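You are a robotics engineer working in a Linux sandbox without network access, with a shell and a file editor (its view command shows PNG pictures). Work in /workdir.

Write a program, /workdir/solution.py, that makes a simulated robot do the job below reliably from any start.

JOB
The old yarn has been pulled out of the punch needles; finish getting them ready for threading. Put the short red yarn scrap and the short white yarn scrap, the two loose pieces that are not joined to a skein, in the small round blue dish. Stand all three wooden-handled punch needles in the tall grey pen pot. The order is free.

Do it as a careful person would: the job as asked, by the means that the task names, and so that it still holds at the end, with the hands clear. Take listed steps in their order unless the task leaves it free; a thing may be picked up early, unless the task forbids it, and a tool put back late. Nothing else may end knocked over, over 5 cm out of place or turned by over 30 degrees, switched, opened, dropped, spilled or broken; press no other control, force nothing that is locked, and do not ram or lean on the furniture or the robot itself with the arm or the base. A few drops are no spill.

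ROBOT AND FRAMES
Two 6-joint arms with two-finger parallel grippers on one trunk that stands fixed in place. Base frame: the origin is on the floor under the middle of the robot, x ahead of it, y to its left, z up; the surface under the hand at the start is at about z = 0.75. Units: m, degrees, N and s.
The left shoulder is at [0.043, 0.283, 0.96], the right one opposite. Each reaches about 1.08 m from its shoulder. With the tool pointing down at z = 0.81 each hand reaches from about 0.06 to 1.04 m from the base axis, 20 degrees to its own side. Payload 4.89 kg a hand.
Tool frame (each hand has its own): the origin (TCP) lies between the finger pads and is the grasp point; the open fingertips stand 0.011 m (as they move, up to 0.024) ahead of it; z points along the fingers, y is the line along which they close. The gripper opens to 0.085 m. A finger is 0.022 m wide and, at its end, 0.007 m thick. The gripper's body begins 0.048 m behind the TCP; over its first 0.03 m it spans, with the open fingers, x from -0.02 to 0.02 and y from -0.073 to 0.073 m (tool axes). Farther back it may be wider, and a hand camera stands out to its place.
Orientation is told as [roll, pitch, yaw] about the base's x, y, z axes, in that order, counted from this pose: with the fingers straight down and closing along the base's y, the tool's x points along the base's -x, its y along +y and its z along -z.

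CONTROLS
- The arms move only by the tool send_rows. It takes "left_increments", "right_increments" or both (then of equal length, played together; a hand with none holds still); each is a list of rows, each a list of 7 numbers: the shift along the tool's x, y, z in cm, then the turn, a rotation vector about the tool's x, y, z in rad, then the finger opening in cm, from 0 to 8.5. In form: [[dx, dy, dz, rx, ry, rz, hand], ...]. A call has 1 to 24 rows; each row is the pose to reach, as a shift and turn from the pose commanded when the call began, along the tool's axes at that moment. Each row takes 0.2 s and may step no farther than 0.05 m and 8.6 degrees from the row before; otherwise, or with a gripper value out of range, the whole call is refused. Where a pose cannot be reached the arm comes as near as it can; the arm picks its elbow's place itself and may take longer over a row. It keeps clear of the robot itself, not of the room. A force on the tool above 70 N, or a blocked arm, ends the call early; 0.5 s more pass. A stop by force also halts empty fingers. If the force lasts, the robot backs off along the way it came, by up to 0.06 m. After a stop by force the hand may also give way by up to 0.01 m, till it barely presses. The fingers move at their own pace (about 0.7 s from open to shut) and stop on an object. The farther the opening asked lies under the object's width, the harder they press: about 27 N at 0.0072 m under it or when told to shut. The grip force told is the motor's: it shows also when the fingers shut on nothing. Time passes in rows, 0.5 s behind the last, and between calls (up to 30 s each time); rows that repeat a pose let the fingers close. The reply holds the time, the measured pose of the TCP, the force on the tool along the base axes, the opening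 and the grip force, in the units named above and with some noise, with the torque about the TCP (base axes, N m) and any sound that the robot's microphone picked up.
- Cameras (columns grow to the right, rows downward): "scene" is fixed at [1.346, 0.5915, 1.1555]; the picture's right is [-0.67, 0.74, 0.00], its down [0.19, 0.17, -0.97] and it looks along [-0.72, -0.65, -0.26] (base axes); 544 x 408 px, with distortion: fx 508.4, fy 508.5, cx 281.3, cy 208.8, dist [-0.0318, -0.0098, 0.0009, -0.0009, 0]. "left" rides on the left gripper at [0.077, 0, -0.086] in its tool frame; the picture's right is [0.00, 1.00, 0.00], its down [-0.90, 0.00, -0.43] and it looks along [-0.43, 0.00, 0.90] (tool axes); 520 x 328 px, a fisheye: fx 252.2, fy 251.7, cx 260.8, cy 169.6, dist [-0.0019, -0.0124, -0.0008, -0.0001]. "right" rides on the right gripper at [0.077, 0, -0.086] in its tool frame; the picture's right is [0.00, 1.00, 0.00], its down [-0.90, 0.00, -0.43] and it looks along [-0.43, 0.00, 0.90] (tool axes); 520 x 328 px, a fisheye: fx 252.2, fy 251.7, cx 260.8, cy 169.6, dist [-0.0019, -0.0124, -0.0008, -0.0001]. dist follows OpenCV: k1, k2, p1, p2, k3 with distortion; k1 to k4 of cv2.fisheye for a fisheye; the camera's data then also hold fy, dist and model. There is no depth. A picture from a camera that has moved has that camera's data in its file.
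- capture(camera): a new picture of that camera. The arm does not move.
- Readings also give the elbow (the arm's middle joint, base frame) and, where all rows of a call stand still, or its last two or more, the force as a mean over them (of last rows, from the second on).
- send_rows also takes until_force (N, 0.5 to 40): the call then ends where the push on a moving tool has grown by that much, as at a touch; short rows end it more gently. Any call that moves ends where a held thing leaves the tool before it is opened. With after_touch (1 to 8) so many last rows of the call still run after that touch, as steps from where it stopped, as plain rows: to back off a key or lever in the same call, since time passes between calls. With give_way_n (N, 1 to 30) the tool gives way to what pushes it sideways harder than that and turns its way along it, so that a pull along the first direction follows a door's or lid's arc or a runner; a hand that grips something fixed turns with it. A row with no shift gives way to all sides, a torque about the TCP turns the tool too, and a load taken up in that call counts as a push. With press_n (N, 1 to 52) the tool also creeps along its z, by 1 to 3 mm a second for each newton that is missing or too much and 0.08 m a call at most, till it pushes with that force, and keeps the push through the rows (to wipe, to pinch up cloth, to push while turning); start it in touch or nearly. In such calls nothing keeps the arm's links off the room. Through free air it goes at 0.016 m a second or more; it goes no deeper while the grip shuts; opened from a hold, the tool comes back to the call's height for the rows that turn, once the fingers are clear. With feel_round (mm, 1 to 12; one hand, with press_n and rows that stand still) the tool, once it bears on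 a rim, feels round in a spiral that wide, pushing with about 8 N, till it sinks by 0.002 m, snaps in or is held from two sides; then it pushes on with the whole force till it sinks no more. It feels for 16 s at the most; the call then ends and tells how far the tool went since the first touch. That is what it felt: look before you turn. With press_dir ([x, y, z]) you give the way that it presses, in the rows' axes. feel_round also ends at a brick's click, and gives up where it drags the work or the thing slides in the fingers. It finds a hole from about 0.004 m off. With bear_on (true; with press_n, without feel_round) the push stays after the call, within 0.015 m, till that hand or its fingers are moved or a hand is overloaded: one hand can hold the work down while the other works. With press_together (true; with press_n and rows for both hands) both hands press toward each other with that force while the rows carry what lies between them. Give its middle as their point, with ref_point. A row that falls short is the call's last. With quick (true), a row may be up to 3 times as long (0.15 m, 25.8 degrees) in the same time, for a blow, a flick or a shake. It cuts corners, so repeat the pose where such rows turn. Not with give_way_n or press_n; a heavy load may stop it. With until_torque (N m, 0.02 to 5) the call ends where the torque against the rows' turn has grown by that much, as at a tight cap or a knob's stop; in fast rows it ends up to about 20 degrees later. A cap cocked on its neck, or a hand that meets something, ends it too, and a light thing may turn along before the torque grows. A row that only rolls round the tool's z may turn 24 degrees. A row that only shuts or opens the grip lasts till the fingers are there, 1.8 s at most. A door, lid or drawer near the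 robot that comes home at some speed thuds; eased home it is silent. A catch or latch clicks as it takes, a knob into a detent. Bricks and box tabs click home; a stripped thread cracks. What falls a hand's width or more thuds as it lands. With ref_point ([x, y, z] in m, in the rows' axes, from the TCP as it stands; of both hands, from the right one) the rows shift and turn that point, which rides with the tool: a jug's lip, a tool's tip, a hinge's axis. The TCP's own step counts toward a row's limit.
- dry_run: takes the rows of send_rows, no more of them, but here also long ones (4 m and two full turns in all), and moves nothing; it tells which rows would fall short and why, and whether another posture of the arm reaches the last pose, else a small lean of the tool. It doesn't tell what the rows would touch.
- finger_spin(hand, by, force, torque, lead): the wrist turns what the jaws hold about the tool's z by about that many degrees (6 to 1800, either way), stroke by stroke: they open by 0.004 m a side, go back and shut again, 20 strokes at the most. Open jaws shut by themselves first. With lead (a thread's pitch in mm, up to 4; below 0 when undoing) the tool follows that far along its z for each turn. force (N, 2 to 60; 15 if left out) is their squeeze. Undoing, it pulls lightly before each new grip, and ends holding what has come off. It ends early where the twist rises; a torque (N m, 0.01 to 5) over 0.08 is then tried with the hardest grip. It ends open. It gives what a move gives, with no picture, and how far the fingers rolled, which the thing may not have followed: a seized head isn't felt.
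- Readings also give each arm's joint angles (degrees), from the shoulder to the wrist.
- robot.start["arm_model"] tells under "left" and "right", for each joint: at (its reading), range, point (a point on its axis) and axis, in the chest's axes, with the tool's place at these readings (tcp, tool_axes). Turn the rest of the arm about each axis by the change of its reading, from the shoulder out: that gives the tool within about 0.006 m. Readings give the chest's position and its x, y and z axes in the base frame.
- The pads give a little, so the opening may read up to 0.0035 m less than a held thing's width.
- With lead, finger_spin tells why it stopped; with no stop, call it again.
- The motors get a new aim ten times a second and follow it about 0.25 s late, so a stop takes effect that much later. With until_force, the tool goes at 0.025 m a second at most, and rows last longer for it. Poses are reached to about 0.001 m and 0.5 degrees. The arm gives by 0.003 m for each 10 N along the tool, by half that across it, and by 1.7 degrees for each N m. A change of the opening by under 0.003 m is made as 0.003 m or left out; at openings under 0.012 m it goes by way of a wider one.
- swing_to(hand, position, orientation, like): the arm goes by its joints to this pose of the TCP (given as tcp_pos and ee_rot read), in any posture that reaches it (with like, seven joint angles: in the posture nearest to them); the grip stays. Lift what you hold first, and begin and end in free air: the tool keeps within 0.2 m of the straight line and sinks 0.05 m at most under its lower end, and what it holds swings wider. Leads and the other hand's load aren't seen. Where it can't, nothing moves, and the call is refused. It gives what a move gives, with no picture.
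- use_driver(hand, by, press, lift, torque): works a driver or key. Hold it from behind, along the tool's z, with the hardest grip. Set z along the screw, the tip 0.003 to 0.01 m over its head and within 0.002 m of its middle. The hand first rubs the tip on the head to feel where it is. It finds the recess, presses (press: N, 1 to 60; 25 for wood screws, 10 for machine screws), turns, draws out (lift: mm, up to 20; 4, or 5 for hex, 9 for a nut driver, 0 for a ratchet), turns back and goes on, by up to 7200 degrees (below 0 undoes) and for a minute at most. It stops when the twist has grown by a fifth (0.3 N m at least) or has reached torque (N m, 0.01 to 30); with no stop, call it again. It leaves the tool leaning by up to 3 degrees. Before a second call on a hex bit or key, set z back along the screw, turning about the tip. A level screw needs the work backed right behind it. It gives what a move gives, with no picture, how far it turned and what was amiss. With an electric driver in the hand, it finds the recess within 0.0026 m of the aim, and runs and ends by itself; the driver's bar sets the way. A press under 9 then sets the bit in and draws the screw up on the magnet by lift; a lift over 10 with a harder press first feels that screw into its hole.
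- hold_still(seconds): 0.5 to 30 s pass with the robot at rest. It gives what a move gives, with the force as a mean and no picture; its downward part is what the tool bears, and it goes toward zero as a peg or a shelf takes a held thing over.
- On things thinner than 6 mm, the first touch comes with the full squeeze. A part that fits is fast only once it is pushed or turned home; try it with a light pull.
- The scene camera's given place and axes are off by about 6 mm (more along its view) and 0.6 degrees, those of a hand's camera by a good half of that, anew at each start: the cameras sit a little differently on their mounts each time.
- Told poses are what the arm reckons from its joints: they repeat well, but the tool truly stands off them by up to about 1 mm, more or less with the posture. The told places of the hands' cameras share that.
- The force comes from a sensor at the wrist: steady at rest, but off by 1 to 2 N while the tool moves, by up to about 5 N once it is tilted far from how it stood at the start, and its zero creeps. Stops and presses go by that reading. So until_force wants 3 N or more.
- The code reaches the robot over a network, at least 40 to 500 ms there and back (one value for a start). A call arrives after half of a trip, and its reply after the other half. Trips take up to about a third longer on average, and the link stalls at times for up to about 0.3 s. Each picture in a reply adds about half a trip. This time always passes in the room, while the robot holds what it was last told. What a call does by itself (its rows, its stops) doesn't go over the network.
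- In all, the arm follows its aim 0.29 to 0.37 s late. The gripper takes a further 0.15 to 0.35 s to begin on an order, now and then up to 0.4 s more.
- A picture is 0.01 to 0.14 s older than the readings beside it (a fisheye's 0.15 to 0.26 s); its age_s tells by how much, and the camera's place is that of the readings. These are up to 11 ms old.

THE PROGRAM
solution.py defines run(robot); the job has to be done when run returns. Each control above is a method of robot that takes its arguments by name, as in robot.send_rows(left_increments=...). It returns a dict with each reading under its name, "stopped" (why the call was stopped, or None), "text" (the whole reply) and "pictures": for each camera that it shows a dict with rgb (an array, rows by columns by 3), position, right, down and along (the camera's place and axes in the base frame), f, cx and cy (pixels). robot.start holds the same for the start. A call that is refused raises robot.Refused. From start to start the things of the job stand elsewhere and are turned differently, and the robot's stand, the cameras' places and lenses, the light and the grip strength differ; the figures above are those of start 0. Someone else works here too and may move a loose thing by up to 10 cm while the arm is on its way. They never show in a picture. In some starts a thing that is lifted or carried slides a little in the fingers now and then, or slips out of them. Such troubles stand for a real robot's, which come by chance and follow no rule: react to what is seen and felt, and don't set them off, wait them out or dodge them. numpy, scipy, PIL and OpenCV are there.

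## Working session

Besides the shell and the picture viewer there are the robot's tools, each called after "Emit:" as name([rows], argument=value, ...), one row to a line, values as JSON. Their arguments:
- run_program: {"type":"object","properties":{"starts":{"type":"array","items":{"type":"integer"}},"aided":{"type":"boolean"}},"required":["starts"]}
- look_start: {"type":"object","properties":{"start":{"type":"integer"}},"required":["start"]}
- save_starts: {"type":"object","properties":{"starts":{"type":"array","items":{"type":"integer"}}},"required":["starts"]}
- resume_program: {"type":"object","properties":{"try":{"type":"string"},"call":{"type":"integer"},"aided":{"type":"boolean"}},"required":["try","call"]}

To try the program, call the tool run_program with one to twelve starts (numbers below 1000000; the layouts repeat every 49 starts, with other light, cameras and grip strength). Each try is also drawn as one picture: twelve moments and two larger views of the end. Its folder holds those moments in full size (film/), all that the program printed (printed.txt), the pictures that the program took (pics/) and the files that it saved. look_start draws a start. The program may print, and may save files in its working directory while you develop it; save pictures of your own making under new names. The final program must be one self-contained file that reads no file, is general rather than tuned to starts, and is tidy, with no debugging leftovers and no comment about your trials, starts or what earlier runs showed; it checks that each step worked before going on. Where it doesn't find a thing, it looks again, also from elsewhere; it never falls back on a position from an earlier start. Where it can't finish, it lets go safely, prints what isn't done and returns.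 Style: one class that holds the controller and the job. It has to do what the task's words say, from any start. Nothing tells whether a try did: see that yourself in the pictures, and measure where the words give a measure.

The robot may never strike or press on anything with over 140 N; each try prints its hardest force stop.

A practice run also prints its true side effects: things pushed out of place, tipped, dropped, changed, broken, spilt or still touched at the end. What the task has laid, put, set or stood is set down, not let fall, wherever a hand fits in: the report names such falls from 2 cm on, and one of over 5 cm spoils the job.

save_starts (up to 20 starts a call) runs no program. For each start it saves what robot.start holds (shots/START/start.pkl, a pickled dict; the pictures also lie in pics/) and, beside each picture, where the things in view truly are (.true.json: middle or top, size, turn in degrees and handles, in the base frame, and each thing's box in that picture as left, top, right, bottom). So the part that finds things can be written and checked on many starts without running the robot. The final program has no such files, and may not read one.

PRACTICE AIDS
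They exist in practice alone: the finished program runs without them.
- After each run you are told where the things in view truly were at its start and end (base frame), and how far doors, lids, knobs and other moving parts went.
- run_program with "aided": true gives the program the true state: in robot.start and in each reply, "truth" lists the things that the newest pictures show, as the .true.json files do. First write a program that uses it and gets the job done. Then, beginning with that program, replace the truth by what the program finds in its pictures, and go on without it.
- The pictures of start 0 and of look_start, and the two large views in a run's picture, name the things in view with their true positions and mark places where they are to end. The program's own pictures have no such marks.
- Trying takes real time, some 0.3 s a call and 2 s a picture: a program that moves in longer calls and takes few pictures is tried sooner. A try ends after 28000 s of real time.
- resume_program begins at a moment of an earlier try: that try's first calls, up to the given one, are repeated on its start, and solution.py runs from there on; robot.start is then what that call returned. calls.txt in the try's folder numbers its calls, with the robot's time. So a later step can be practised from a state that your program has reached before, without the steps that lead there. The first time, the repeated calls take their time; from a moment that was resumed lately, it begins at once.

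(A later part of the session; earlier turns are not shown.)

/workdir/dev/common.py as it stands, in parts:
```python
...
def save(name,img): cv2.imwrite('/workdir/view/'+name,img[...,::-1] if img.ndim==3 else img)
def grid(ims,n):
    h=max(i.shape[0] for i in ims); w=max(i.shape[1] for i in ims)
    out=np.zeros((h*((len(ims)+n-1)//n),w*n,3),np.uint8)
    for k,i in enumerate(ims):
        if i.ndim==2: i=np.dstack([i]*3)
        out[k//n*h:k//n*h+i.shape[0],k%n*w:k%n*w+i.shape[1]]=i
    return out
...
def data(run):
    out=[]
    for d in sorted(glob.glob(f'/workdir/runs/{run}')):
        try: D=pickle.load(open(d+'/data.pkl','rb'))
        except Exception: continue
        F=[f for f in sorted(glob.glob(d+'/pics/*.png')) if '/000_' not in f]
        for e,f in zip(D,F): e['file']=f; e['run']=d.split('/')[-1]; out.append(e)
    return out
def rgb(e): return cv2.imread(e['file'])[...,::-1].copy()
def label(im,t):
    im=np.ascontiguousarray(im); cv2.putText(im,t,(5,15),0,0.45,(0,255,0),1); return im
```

```bash
cd /workdir && ls && ls dev runs view | head -100 && cat dev/common.py && cat dev/aided.py
```

```text
dev
pics
runs
shots
solution.py
start0
view
dev:
aided.py
base.py
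common.py
holder.py
t1.py

runs:
003_start2
004_start2
005_start1
005_start2
006_start19
006_start24
006_start7
007_start0
007_start12
007_start19
007_start24
007_start3
007_start5
007_start7
007_start8

view:
a.png
g0a.png
g0b.png
g12a.png
g12b.png
g18a.png
g18b.png
g24a.png
g24b.png
g6a.png
g6b.png
import pickle, json, numpy as np, cv2, glob
def load(s):
    d=pickle.load(open(f'/workdir/shots/{s}/start.pkl','rb'))
    th={}
    for c in ('scene','left','right'):
        for t in json.load(open(f'/workdir/shots/{s}/pics/000_{c}.true.json'))['things']:
            th[(t['name'],tuple(t['centre']))]=t
    return d,list(th.values())
def save(name,img): cv2.imwrite('/workdir/view/'+name,img[...,::-1] if img.ndim==3 else img)
def grid(ims,n):
    h=max(i.shape[0] for i in ims); w=max(i.shape[1] for i in ims)
    out=np.zeros((h*((len(ims)+n-1)//n),w*n,3),np.uint8)
    for k,i in enumerate(ims):
        if i.ndim==2: i=np.dstack([i]*3)
        out[k//n*h:k//n*h+i.shape[0],k%n*w:k%n*w+i.shape[1]]=i
    return out
def project(p,P):
    P=np.asarray(P,float); d=P-np.array(p['position']); x=d@np.array(p['right']); y=d@np.array(p['down']); z=d@np.array(p['along']); k=p['dist']
    if p['model']=='fisheye':
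        r=np.hypot(x,y)+1e-12; t=np.arctan2(r,z); t2=t*t
        s=t*(1+t2*(k[0]+t2*(k[1]+t2*(k[2]+t2*k[3]))))/r
        return np.stack([p['cx']+p['f']*x*s,p['cy']+p['fy']*y*s],-1)
    a,b=x/z,y/z; r2=a*a+b*b; s=1+r2*(k[0]+r2*(k[1]+r2*k[4]))
    return np.stack([p['cx']+p['f']*(a*s+2*k[2]*a*b+k[3]*(r2+2*a*a)),p['cy']+p['fy']*(b*s+k[2]*(r2+2*b*b)+2*k[3]*a*b)],-1)
def rays(p,uv):
    uv=np.asarray(uv,float).reshape(-1,2)
    K=np.array([[p['f'],0,p['cx']],[0,p['fy'],p['cy']],[0,0,1]])
    if p['model']=='fisheye': n=cv2.fisheye.undistortPoints(uv[:,None],K,np.array(p['dist'],float))[:,0]
    else: n=cv2.undistortPoints(uv[:,None],K,np.array(p['dist'],float))[:,0]
    d=n[:,:1]*np.array(p['right'])+n[:,1:]*np.array(p['down'])+np.array(p['along'])
    return d/np.linalg.norm(d,axis=1,keepdims=True)
def pics(run,cam=''):
    out=[]
    for f in sorted(glob.glob(f'/workdir/runs/{run}*/pics/*{cam}.png')):
        p=json.load(open(f[:-4]+'.json')); 
        for k in ('position','right','down','along','dist'): p[k]=np.array(p[k],float)
        p['rgb']=cv2.imread(f)[...,::-1].copy(); p['file']=f; out.append(p)
    return out
def warp(p,P):
    uv=project(p,P).astype(np.float32); return cv2.remap(p['rgb'],uv[...,0],uv[...,1],cv2.INTER_CUBIC)
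def data(run):
    out=[]
    for d in sorted(glob.glob(f'/workdir/runs/{run}')):
        try: D=pickle.load(open(d+'/data.pkl','rb'))
        except Exception: continue
        F=[f for f in sorted(glob.glob(d+'/pics/*.png')) if '/000_' not in f]
        for e,f in zip(D,F): e['file']=f; e['run']=d.split('/')[-1]; out.append(e)
    return out
def rgb(e): return cv2.imread(e['file'])[...,::-1].copy()
def label(im,t):
    im=np.ascontiguousarray(im); cv2.putText(im,t,(5,15),0,0.45,(0,255,0),1); return im
import numpy as np, cv2, pickle
from scipy.spatial.transform import Rotation
np.set_printoptions(precision=4,suppress=True)
TABLE=0.75
UP=np.array([0,0,1.0]); DOWN=np.diag([-1.0,1.0,-1.0]); SIDE={'left':1,'right':-1}
def unit(v):
    v=np.asarray(v,float); return v/np.linalg.norm(v,axis=-1,keepdims=True)
def level(h): return np.array([np.cos(np.radians(h)),np.sin(np.radians(h)),0])
def at(p,z): return np.array([p[0],p[1],z])
def turn(axis,deg): return Rotation.from_rotvec(unit(axis)*np.radians(deg)).as_matrix()
def aim(heading=0.0,lean=0.0,roll=0.0): return turn(UP,heading)@turn([0,-1,0],lean)@DOWN@turn(UP,roll)
class Job:
    def __init__(s,robot):
        s.robot=robot; s.reply=robot.start; s.hand='left'; s.data=[]; s.T={}
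        s.pose={h:s.measured(h) for h in SIDE}; s.grip={h:0.085 for h in SIDE}
        s.base={h:np.add(robot.start['arm_model'][h]['point'][0],robot.start['chest position']) for h in SIDE}
        s.note(robot.start['truth']); s.load=np.zeros((0,4))
        s.o=np.array(s.T['red yarn scrap'][0]['centre'])-[0.502,0.116,0.753]; s.edge=0.899+0.215+s.o[0]
    def note(s,truth):
        for n in set(t['name'] for t in truth):
            new=[t for t in truth if t['name']==n]
            if n=='punch needle':
                new=sorted({t['size'][0]:t for t in s.T.get(n,[])+new}.values(),key=lambda t:t['size'][0])
            for a,b in zip(s.T.get(n,[]),new):
                d=np.subtract(b['centre'],a['centre'])
                if n!='yarn skein' and np.linalg.norm(d)>0.004 and abs(d[2])<0.002 and b['centre'][2]<0.81: print('MOVED',n,a['centre'],b['centre'],a.get('yaw'),b.get('yaw'),'t',s.reply['t'],len(s.data),s.tag)
            s.T[n]=new
    def measured(s,h): return np.array(s.reply[h+'_tcp_pos'],float),Rotation.from_euler('xyz',s.reply[h+'_ee_rot'],degrees=True).as_matrix()@DOWN
    def wrist(s,p,z):
        sg=SIDE[s.hand]; w3=p-0.242*z; d=w3-s.base[s.hand]
        psi=np.arctan2(d[1],d[0])+sg*np.arcsin(min(1,0.134/np.hypot(d[0],d[1]))); v=np.array([-np.sin(psi),np.cos(psi),0])
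        a=unit(np.cross(z,v)); w2=w3-0.1*a
        return w2+sg*0.134*v,w2,a
    def twist(s,p,R):
        a=s.wrist(p,R[:,2])[2]; return np.degrees(np.arctan2(a@R[:,1],-a@R[:,0]))
    def twisted(s,p,z,j):
        x=-turn(z,j)@s.wrist(p,z)[2]; return np.column_stack([x,np.cross(z,x),z])
    def balls(s,p,R):
        w=s.grip[s.hand]/2
        b=[(0,k*y,z,r) for k in(-1,1) for y,z,r in((w+.004,.012,.012),(w+.01,-.02,.015),(.035+w/2,-.055,.02),(.05,-.085,.02))]
        b+=[(0,0,-.07,.022),(.08,0,-.09,.02),(-.042,0,-.087,.02),(-.042,0,-.104,.02)]+[(0,0,z,.04) for z in np.linspace(-.125,-.26,5)]
        b=np.vstack([b,s.load]); w1,w2,_=s.wrist(p,R[:,2])
        return np.vstack([p+b[:,:3]@R.T,w1,w2,(w1+w2)/2]),np.r_[b[:,3],.05,.05,.05]
    def move(s,way,step=0.04,swing=8.0,hold=0,grip=None,say=None,**kw):
        h=s.hand; p,R=s.pose[h]; rows=[]
        if grip is not None: s.grip[h]=grip
        for q,Q in way:
            rv=Rotation.from_matrix(R.T@Q).as_rotvec()
            n=max(1,int(np.ceil(max(np.linalg.norm(q-p)/step,np.degrees(np.linalg.norm(rv))/swing))))
            rows+=[(p+(q-p)*k/n,R@Rotation.from_rotvec(rv*k/n).as_matrix()) for k in range(1,n+1)]; p,R=q,Q
        rows+=[(p,R)]*hold
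        for i in range(0,len(rows),24):
            p,R=s.pose[h]; part=rows[i:i+24]
            inc=[np.r_[R.T@(q-p)*100,Rotation.from_matrix(R.T@Q).as_rotvec(),s.grip[h]*100].tolist() for q,Q in part]
            s.reply=r=s.robot.send_rows(**{h+'_increments':inc},**kw)
            m=s.measured(h); e=m[0]-part[-1][0]; er=np.degrees(Rotation.from_matrix(m[1].T@part[-1][1]).magnitude())
            bad=r['stopped'] or np.linalg.norm(e)>0.006
            ex=[(k,r[k]) for k in r if k not in s.robot.start and not any(w in k for w in('mean force','joints allow','stops so far','stopped in'))]
            if (bad and not kw) or say or ex: print(say,'t',r['t'],m[0],'err',(e*1000).round(1),round(er,1),'w',r[h+'_gripper_width'],(r['stopped'] or '')[:200 if not kw else 60],ex)
            s.pose[h]=m if (bad or np.linalg.norm(e)>0.002 or er>0.5) else part[-1]
            if bad: return False
        return True
    def travel(s,q,Q,grip=None,step=0.04):
        p,R=s.pose[s.hand]; j0,j1=s.twist(p,R),s.twist(q,Q)
        n=int(np.ceil(max(np.linalg.norm(q-p)/0.03,(abs(j1-j0)+np.degrees(np.arccos(np.clip(R[:,2]@Q[:,2],-1,1))))/7,1)))
        way=[]
        for f in np.linspace(0,1,n+1):
            c=p+(q-p)*f; z=unit(R[:,2]*(1-f)+Q[:,2]*f); C=s.twisted(c,z,j0+(j1-j0)*f)
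            b,r=s.balls(c,C); lift=max(0,0.862-(b[:,2]-r).min()); b=b+UP*lift
            high=b[:,2]+r>1.0; back=max(0,(b[high,0]+r[high]).max(initial=0)-(s.edge-0.145))
            way.append((c+[-back,0,lift],C))
        return s.move(way+[(q,Q)],grip=grip,hold=2,step=step)
    def look(s,tag):
        r=s.robot.capture(camera=s.hand); s.tag=tag; s.note(r['truth']); p=r['pictures'][s.hand]
        s.data.append(dict({k:v for k,v in p.items() if k!='rgb'},tag=tag,truth=dict(s.T),pose=s.measured(s.hand),width=s.reply[s.hand+'_gripper_width'],hand=s.hand))
    def c(s,n): return np.array(s.T[n][0]['centre'])
    def yarn(s,name,g,h):
        c0=s.c(name); off=np.r_[g,0]-{'r':[0.502,0.116,0],'w':[0.492,-0.001,0]}[name[0]]
        s.view(c0,0.3,'scrap')
        G=s.c(name)+off; R=aim(h,0,180); x=level(h)
        s.travel(at(G+x*0.02,0.85),R); s.look('scrapclose'); G=s.c(name)+off
        s.move([(at(G,0.786),R)],grip=0.035,step=0.02,hold=2)
        s.move([(at(G,0.768),R)],step=0.002,until_force=3.5)
        p=s.pose[s.hand][0]+UP*0.0012
        s.move([(p,R)]); s.move([],grip=0,hold=2)
        s.move([(p+x*0.03+UP*0.06,R),(p+x*0.05+UP*0.215,R)],step=0.02,hold=2); s.look('hang')
        s.move([(at(s.c('dish for yarn ends')-x*0.04,0.99),R)],step=0.02,hold=2); s.look('overdish')
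        dish=s.c('dish for yarn ends'); sg=np.sign(s.twist(*s.pose[s.hand]))
        way=[(at(dish-level(h+sg*d)*r,z),aim(h+sg*d,0,180)) for z,d,r in((0.99,0,0.04),(0.92,0,0.04),(0.895,0,0.03),(0.86,45,0.025),(0.825,100,0.02),(0.795,170,0.012))]
        s.move(way,step=0.012); s.move([],grip=0.018,hold=3)
        p,R=s.pose[s.hand]; s.move([(p+UP*0.07,R)],step=0.015)
        s.travel(at(dish-R[:,0]*0.06,0.89),R,0.085); s.look('dishcheck'); print(name[0],s.c(name)-dish,s.T[name][0]['top_z'])
    def needle(s,k,slot):
        def plan():
            n=s.T['punch needle'][k]; h=n['yaw']-180; a=level(h); col=at(np.array(n['centre'])+a*(n['size'][0]/2-0.094),0.7648); a=unit(a-UP*0.022)
            for tilt in (0,6,-6,12,-12,18,-18):
                R=turn(a,tilt)@aim(h,32,180); p=col-a*0.031-R[:,2]*0.015+UP*abs(tilt)*0.00025
                if abs(s.twist(p,R))<172: break
            return p,R,col,a
        for i in range(3):
            p,R,col,a=plan(); s.travel(p+UP*0.045-a*0.005,R,0.024); s.look('pregrasp')
            if np.linalg.norm(plan()[0]-p)<0.003: break
        s.move([(p-a*0.004+UP*0.008,R),(p,R)],step=0.005,until_force=5)
        s.move([],grip=0,hold=2); w=s.reply[s.hand+'_gripper_width']
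        cin,ain=R.T@(col-p),R.T@a; s.load=np.array([np.r_[cin+ain*d,0.015] for d in(0,0.04,0.08)])
        s.move([(p+UP*0.03,R)],step=0.01); s.look('lifted')
        pot=s.c('pen pot'); d=pot-s.base[s.hand]; H=np.degrees(np.arctan2(d[1],d[0]))+12; u,v=level(H),level(H+90)
        beta=np.degrees(np.arctan2(ain[0],ain[2]))
        def hold(butt,slant):
            Q=aim(H,beta+slant); return butt-Q@(cin+ain*0.087),Q
        if not s.travel(*hold(at(pot-u*0.15-v*0.07,0.895),-18)) or s.reply[s.hand+'_gripper_width']<0.002:
            s.look('lost'); s.load=np.zeros((0,4)); s.view(at([s.edge-0.25,pot[1]-0.05],0.75),0.35,'survey'); print('LOST',s.T['punch needle'][k]); return False
        s.look('stage'); pot=s.c('pen pot'); p,R=s.pose[s.hand]; n=s.T['punch needle'][k]
        ih=(1000*(R.T@(n['centre']-p)-(cin+ain*(0.094-n['size'][0]/2)))).round(0)
        b=pot+v*0.0195*slot
        path=[(0,.862,24),(0.004,.84,22),(.005,.81,15),(.005,.785,11),(.005,.768,9),(.005,.75,9)] if slot else [(0,.862,25),(.004,.84,25),(.012,.81,25),(.018,.785,25),(.02,.768,26),(.02,.75,26)]
        way=[hold(at(b+u*d,z),sl) for d,z,sl in path]
        s.move([hold(at(b-u*0.09,0.895),24),hold(at(b-u*0.02,0.885),26),way[0]],step=0.02)
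        s.move(way[1:-1],step=0.005,swing=3,until_force=3.5) and s.move(way[-1:],step=0.002,until_force=3.5)
        p,R=s.pose[s.hand]; bz=(p+R@(cin+ain*0.087))[2]
        if bz>0.79: print('BLOCKED',bz); s.look('half'); return None
        s.move([],grip=0.016,hold=3); s.load=np.zeros((0,4))
        s.move([(p-R[:,2]*0.03,R),(p-R[:,2]*0.03-u*0.05,R)],step=0.012)
        s.view(at(pot,0.83),0.22,'potcheck')
        print(ih,'z',round(bz,4),[(((np.array(n['centre'])-s.c('pen pot'))@np.array([u,v,UP]).T*1000).round().astype(int).tolist(),round(n['yaw']-H)%360) for n in s.T['punch needle'][::-1] if n['centre'][2]>0.78])
        return True
    def view(s,target,height,tag):
        d=target-s.base[s.hand]; H=np.degrees(np.arctan2(d[1],d[0])+SIDE[s.hand]*np.arcsin(0.134/np.hypot(d[0],d[1])))+SIDE[s.hand]*18
        for lean in range(10,66,5):
            R=aim(H,lean,180); p=target+height*(UP-level(H)*np.tan(np.radians(0.85*(lean-10))))-R@[0.077,0,-0.086]
            b,r=s.balls(p,R); high=b[:,2]+r>1.0
            if np.linalg.norm(s.wrist(p,R[:,2])[0]-s.base[s.hand])<0.795 and (b[high,0]+r[high]).max()<s.edge-0.145: break
        s.travel(p,R,0.085); s.look(tag)
    def run(s):
        s.hand='right'; s.travel(np.array([0.5,-0.47,1.12]),aim()); s.hand='left'
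        s.view(np.array([0.47,0.02,0.75]),0.4,'survey'); s.view(np.array([0.75,0.05,0.75]),0.4,'survey')
        s.view(s.c('dish for yarn ends'),0.22,'dishcheck')
        s.yarn('white yarn scrap',[0.43,0.008],-12); s.yarn('red yarn scrap',[0.443,0.128],-10)
        s.view(at(s.c('pen pot'),0.83),0.22,'potcheck')
        for k,slot in ((2,0),(1,1),(0,-1)):
            for i in range(2):
                if k==2 or i: s.view(np.array(s.T['punch needle'][k]['centre']),0.25,'needles')
                r=s.needle(k,slot)
                if r is None: return
                if r: break
                n=s.T['punch needle'][k]
                if abs(n['yaw'])<125 or abs(n['centre'][2]-0.764)>0.003: break
def run(robot):
    j=Job(robot)
    try: j.run()
    finally: pickle.dump(j.data,open('data.pkl','wb'))
```

```bash
cd /workdir && ls runs/007_start0 runs/007_start0/pics | head -80; cat shots/0/pics/000_left.true.json | head -60; cat dev/holder.py dev/t1.py | head -60
```

```text
runs/007_start0:
calls.txt
data.pkl
film
film.png
pics
printed.txt
solution.py

runs/007_start0/pics:
000_left.json
000_left.png
000_right.json
000_right.png
000_scene.json
000_scene.png
005_left.json
005_left.png
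008_left.json
008_left.png
010_left.json
010_left.png
013_left.json
013_left.png
015_left.json
015_left.png
023_left.json
023_left.png
026_left.json
026_left.png
034_left.json
034_left.png
038_left.json
038_left.png
040_left.json
040_left.png
048_left.json
048_left.png
051_left.json
051_left.png
059_left.json
059_left.png
063_left.json
063_left.png
066_left.json
066_left.png
068_left.json
068_left.png
073_left.json
073_left.png
077_left.json
077_left.png
087_left.json
087_left.png
089_left.json
089_left.png
094_left.json
094_left.png
098_left.json
098_left.png
108_left.json
108_left.png
110_left.json
110_left.png
115_left.json
115_left.png
119_left.json
119_left.png
128_left.json
128_left.png
{"time_s": 0.0, "things": [{"name": "white yarn scrap", "centre": [0.492, -0.001, 0.753], "corners": [[0.417, 0.004, 0.755], [0.551, -0.022, 0.758], [0.588, 0.012, 0.754], [0.421, 0.016, 0.758]], "top_z": 0.76, "box": [137, 52, 166, 136]}, {"name": "dish for yarn ends", "centre": [0.709, 0.067, 0.773], "size": [0.09, 0.088, 0.046], "yaw": 134.0, "tilt": 0, "foot_top_z": [0.75, 0.796], "box": [165, 168, 208, 212]}, {"name": "red yarn scrap", "centre": [0.502, 0.116, 0.753], "corners": [[0.43, 0.124, 0.755], [0.568, 0.101, 0.751], [0.568, 0.101, 0.751], [0.435, 0.137, 0.751]], "top_z": 0.759, "box": [194, 54, 215, 125]}, {"name": "punch needle", "centre": [0.901, -0.017, 0.764], "size": [0.132, 0.03, 0.03], "yaw": 171.0, "tilt": 162, "foot_top_z": [0.743, 0.785], "box": [165, 238, 177, 265]}, {"name": "pen pot", "centre": [1.048, 0.145, 0.799], "size": [0.08, 0.08, 0.098], "yaw": 12.0, "tilt": 0, "foot_top_z": [0.75, 0.848], "box": [214, 273, 247, 315]}, {"name": "punch needle", "centre": [0.899, 0.014, 0.764], "size": [0.136, 0.03, 0.03], "yaw": 168.0, "tilt": 18, "foot_top_z": [0.743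, 0.785], "box": [174, 229, 189, 266]}, {"name": "punch needle", "centre": [0.892, 0.049, 0.764], "size": [0.139, 0.03, 0.03], "yaw": 170.0, "tilt": 162, "foot_top_z": [0.743, 0.785], "box": [186, 229, 200, 266]}, {"name": "yarn skein", "centre": [0.664, 0.4, 0.79], "size": [0.167, 0.09, 0.079], "yaw": 90.0, "tilt": 0, "foot_top_z": [0.75, 0.829], "box": [303, 149, 378, 198]}, {"name": "red yarn", "centre": [0.695, 0.211, 0.753], "corners": [[0.634, 0.18, 0.751], [0.691, 0.139, 0.751], [0.786, 0.2, 0.751], [0.665, 0.317, 0.787]], "top_z": 0.787, "box": [219, 153, 304, 212]}]}from common import *
from scipy.optimize import least_squares
obs={4:[(73,122),(105,138),(130,170),(143,205),(147,232)],24:[(456,146),(496,172),(524,224),(533,284),(533,334)],
0:[(185,195),(150,187),(110,186),(60,202),(25,250),(12,310),(20,375)],7:[(82,200),(86,250),(91,300)],18:[(515,156),(480,204),(450,284),(425,404)],11:[(532,169),(472,204),(432,264),(407,344),(399,404)]}
D={}
for s in range(30):
    d,th=load(s); n=[t for t in th if t['name']=='punch needle' and t['size'][0]==0.136][0]['centre']
    D[s]=(d['pictures']['scene'],np.array([n[0],n[1],0]))
t=np.linspace(0,1,400)[:,None]
def bez(c): c=c.reshape(4,3); return (1-t)**3*c[0]+3*t*(1-t)**2*c[1]+3*t*t*(1-t)*c[2]+t**3*c[3]
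c0=np.array([[.21,0,.78],[.21,0,.95],[.2,.08,1.06],[.15,.2,1.04]]).ravel()
def res(c):
    B=bez(c); r=[]
    for s,o in obs.items():
        uv=project(D[s][0],B+D[s][1])
        for q in o: r.append(np.linalg.norm(uv-q,axis=1).min())
    return np.r_[r,(c-c0)*10]
r=least_squares(res,c0,diff_step=1e-3); print(r.fun.round(1)); B=bez(r.x); print(B[::40].round(3),B[-1])
ims=[]
ax=np.array([.9,.43,0]); ay=np.array([-.43,.9,0]); C=np.array([0.135,0.215,1.034])
for s in [0,1,2,4,7,24,12,13,18]:
    p,o=D[s]; Z=3; im=cv2.resize(p['rgb'],None,fx=Z,fy=Z,interpolation=cv2.INTER_CUBIC)
    for u in project(p,B[::20]+o): cv2.circle(im,tuple(((u+.5)*Z).astype(int).tolist()),3,(255,0,0),-1)
    cs=[C+o+a*ax*0.048+b*ay*0.02+[0,0,c*0.02] for a in(-1,1) for b in (-1,1) for c in (-1,1)]
    U=((project(p,cs)+.5)*Z).astype(int)
    for i in range(8):
        for j in (1,2,4): cv2.line(im,tuple(U[i].tolist()),tuple(U[i^j].tolist()),(0,160,0),1)
    u=((project(p,C+o)+.5)*Z).astype(int); x=np.clip(u[0]-220,0,544*Z-440); y=np.clip(u[1]-150,0,408*Z-300)
    ims.append(im[y:y+300,x:x+440])
save('a.png',grid(ims,3))
from common import *
P=pics('003','left'); S=pics('003','scene')
prof=[(0,.002),(0.002,.002),(0.002,.010),(0.006,.013),(0.011,.013),(0.017,.008),(0.03,.0075),(0.05,.009),(0.062,.0105),(0.075,.0078),(0.085,.008),(0.091,.011),(0.094,.015),(0.098,.015),(0.101,.007),(0.108,.005),(0.108,.002)]
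ims=[]
for p,Z in ((P[3],5),(S[0],9)):
    im=cv2.resize(p['rgb'],None,fx=Z,fy=Z,interpolation=cv2.INTER_CUBIC)
    for c,y,L in (([0.801,-0.067,0.764],171,.132),([0.792,-0.001,0.764],170,.139)):
        a=np.array([np.cos(np.radians(y)),np.sin(np.radians(y)),0.02]); b=np.cross(a,np.array(c)-p['position']); b/=np.linalg.norm(b)
        pr=prof+[(L,.002)]
        for sg in (-1,1):
            U=project(p,[c+a*(s-L/2)+b*r*sg for s,r in pr]); cv2.polylines(im,[((U+.5)*Z).astype(np.int32)],False,(0,255,0),1)
    u=(project(p,[0.79,-0.036,0.764])*Z).astype(int)
    ims.append(im[max(0,u[1]-620):u[1]+560,u[0]-450:u[0]+450] if Z==5 else im[u[1]-350:u[1]+350,u[0]-560:u[0]+450])
a=np.zeros((1180,1910,3),np.uint8); a[:ims[0].shape[0],:900]=ims[0]; a[:ims[1].shape[0],900:]=ims[1]
d,_=load(7); a[700:1180,900:1860]=cv2.resize(d['pictures']['scene']['rgb'][296:344,178:274],None,fx=10,fy=10,interpolation=cv2.INTER_CUBIC)
save('a.png',cv2.resize(a,None,fx=.75,fy=.75,interpolation=cv2.INTER_AREA))
```

View /workdir/start0/pics/000_scene.png

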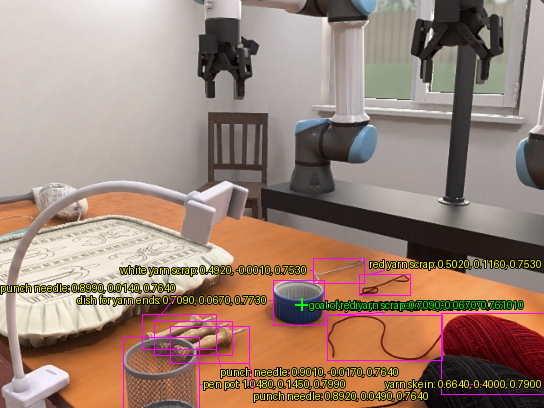

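```bash
cd /workdir/dev && cat > t2.py <<'E'
from common import *
D=data('007_start0')
save('a.png',grid([label(rgb(e),f"{i} {e['tag']}") for i,e in enumerate(D[:16])],4))
save('b.png',grid([label(rgb(e),f"{i+16} {e['tag']}") for i,e in enumerate(D[16:])],4))
E
python3 t2.py
```

```text
(no output)
```

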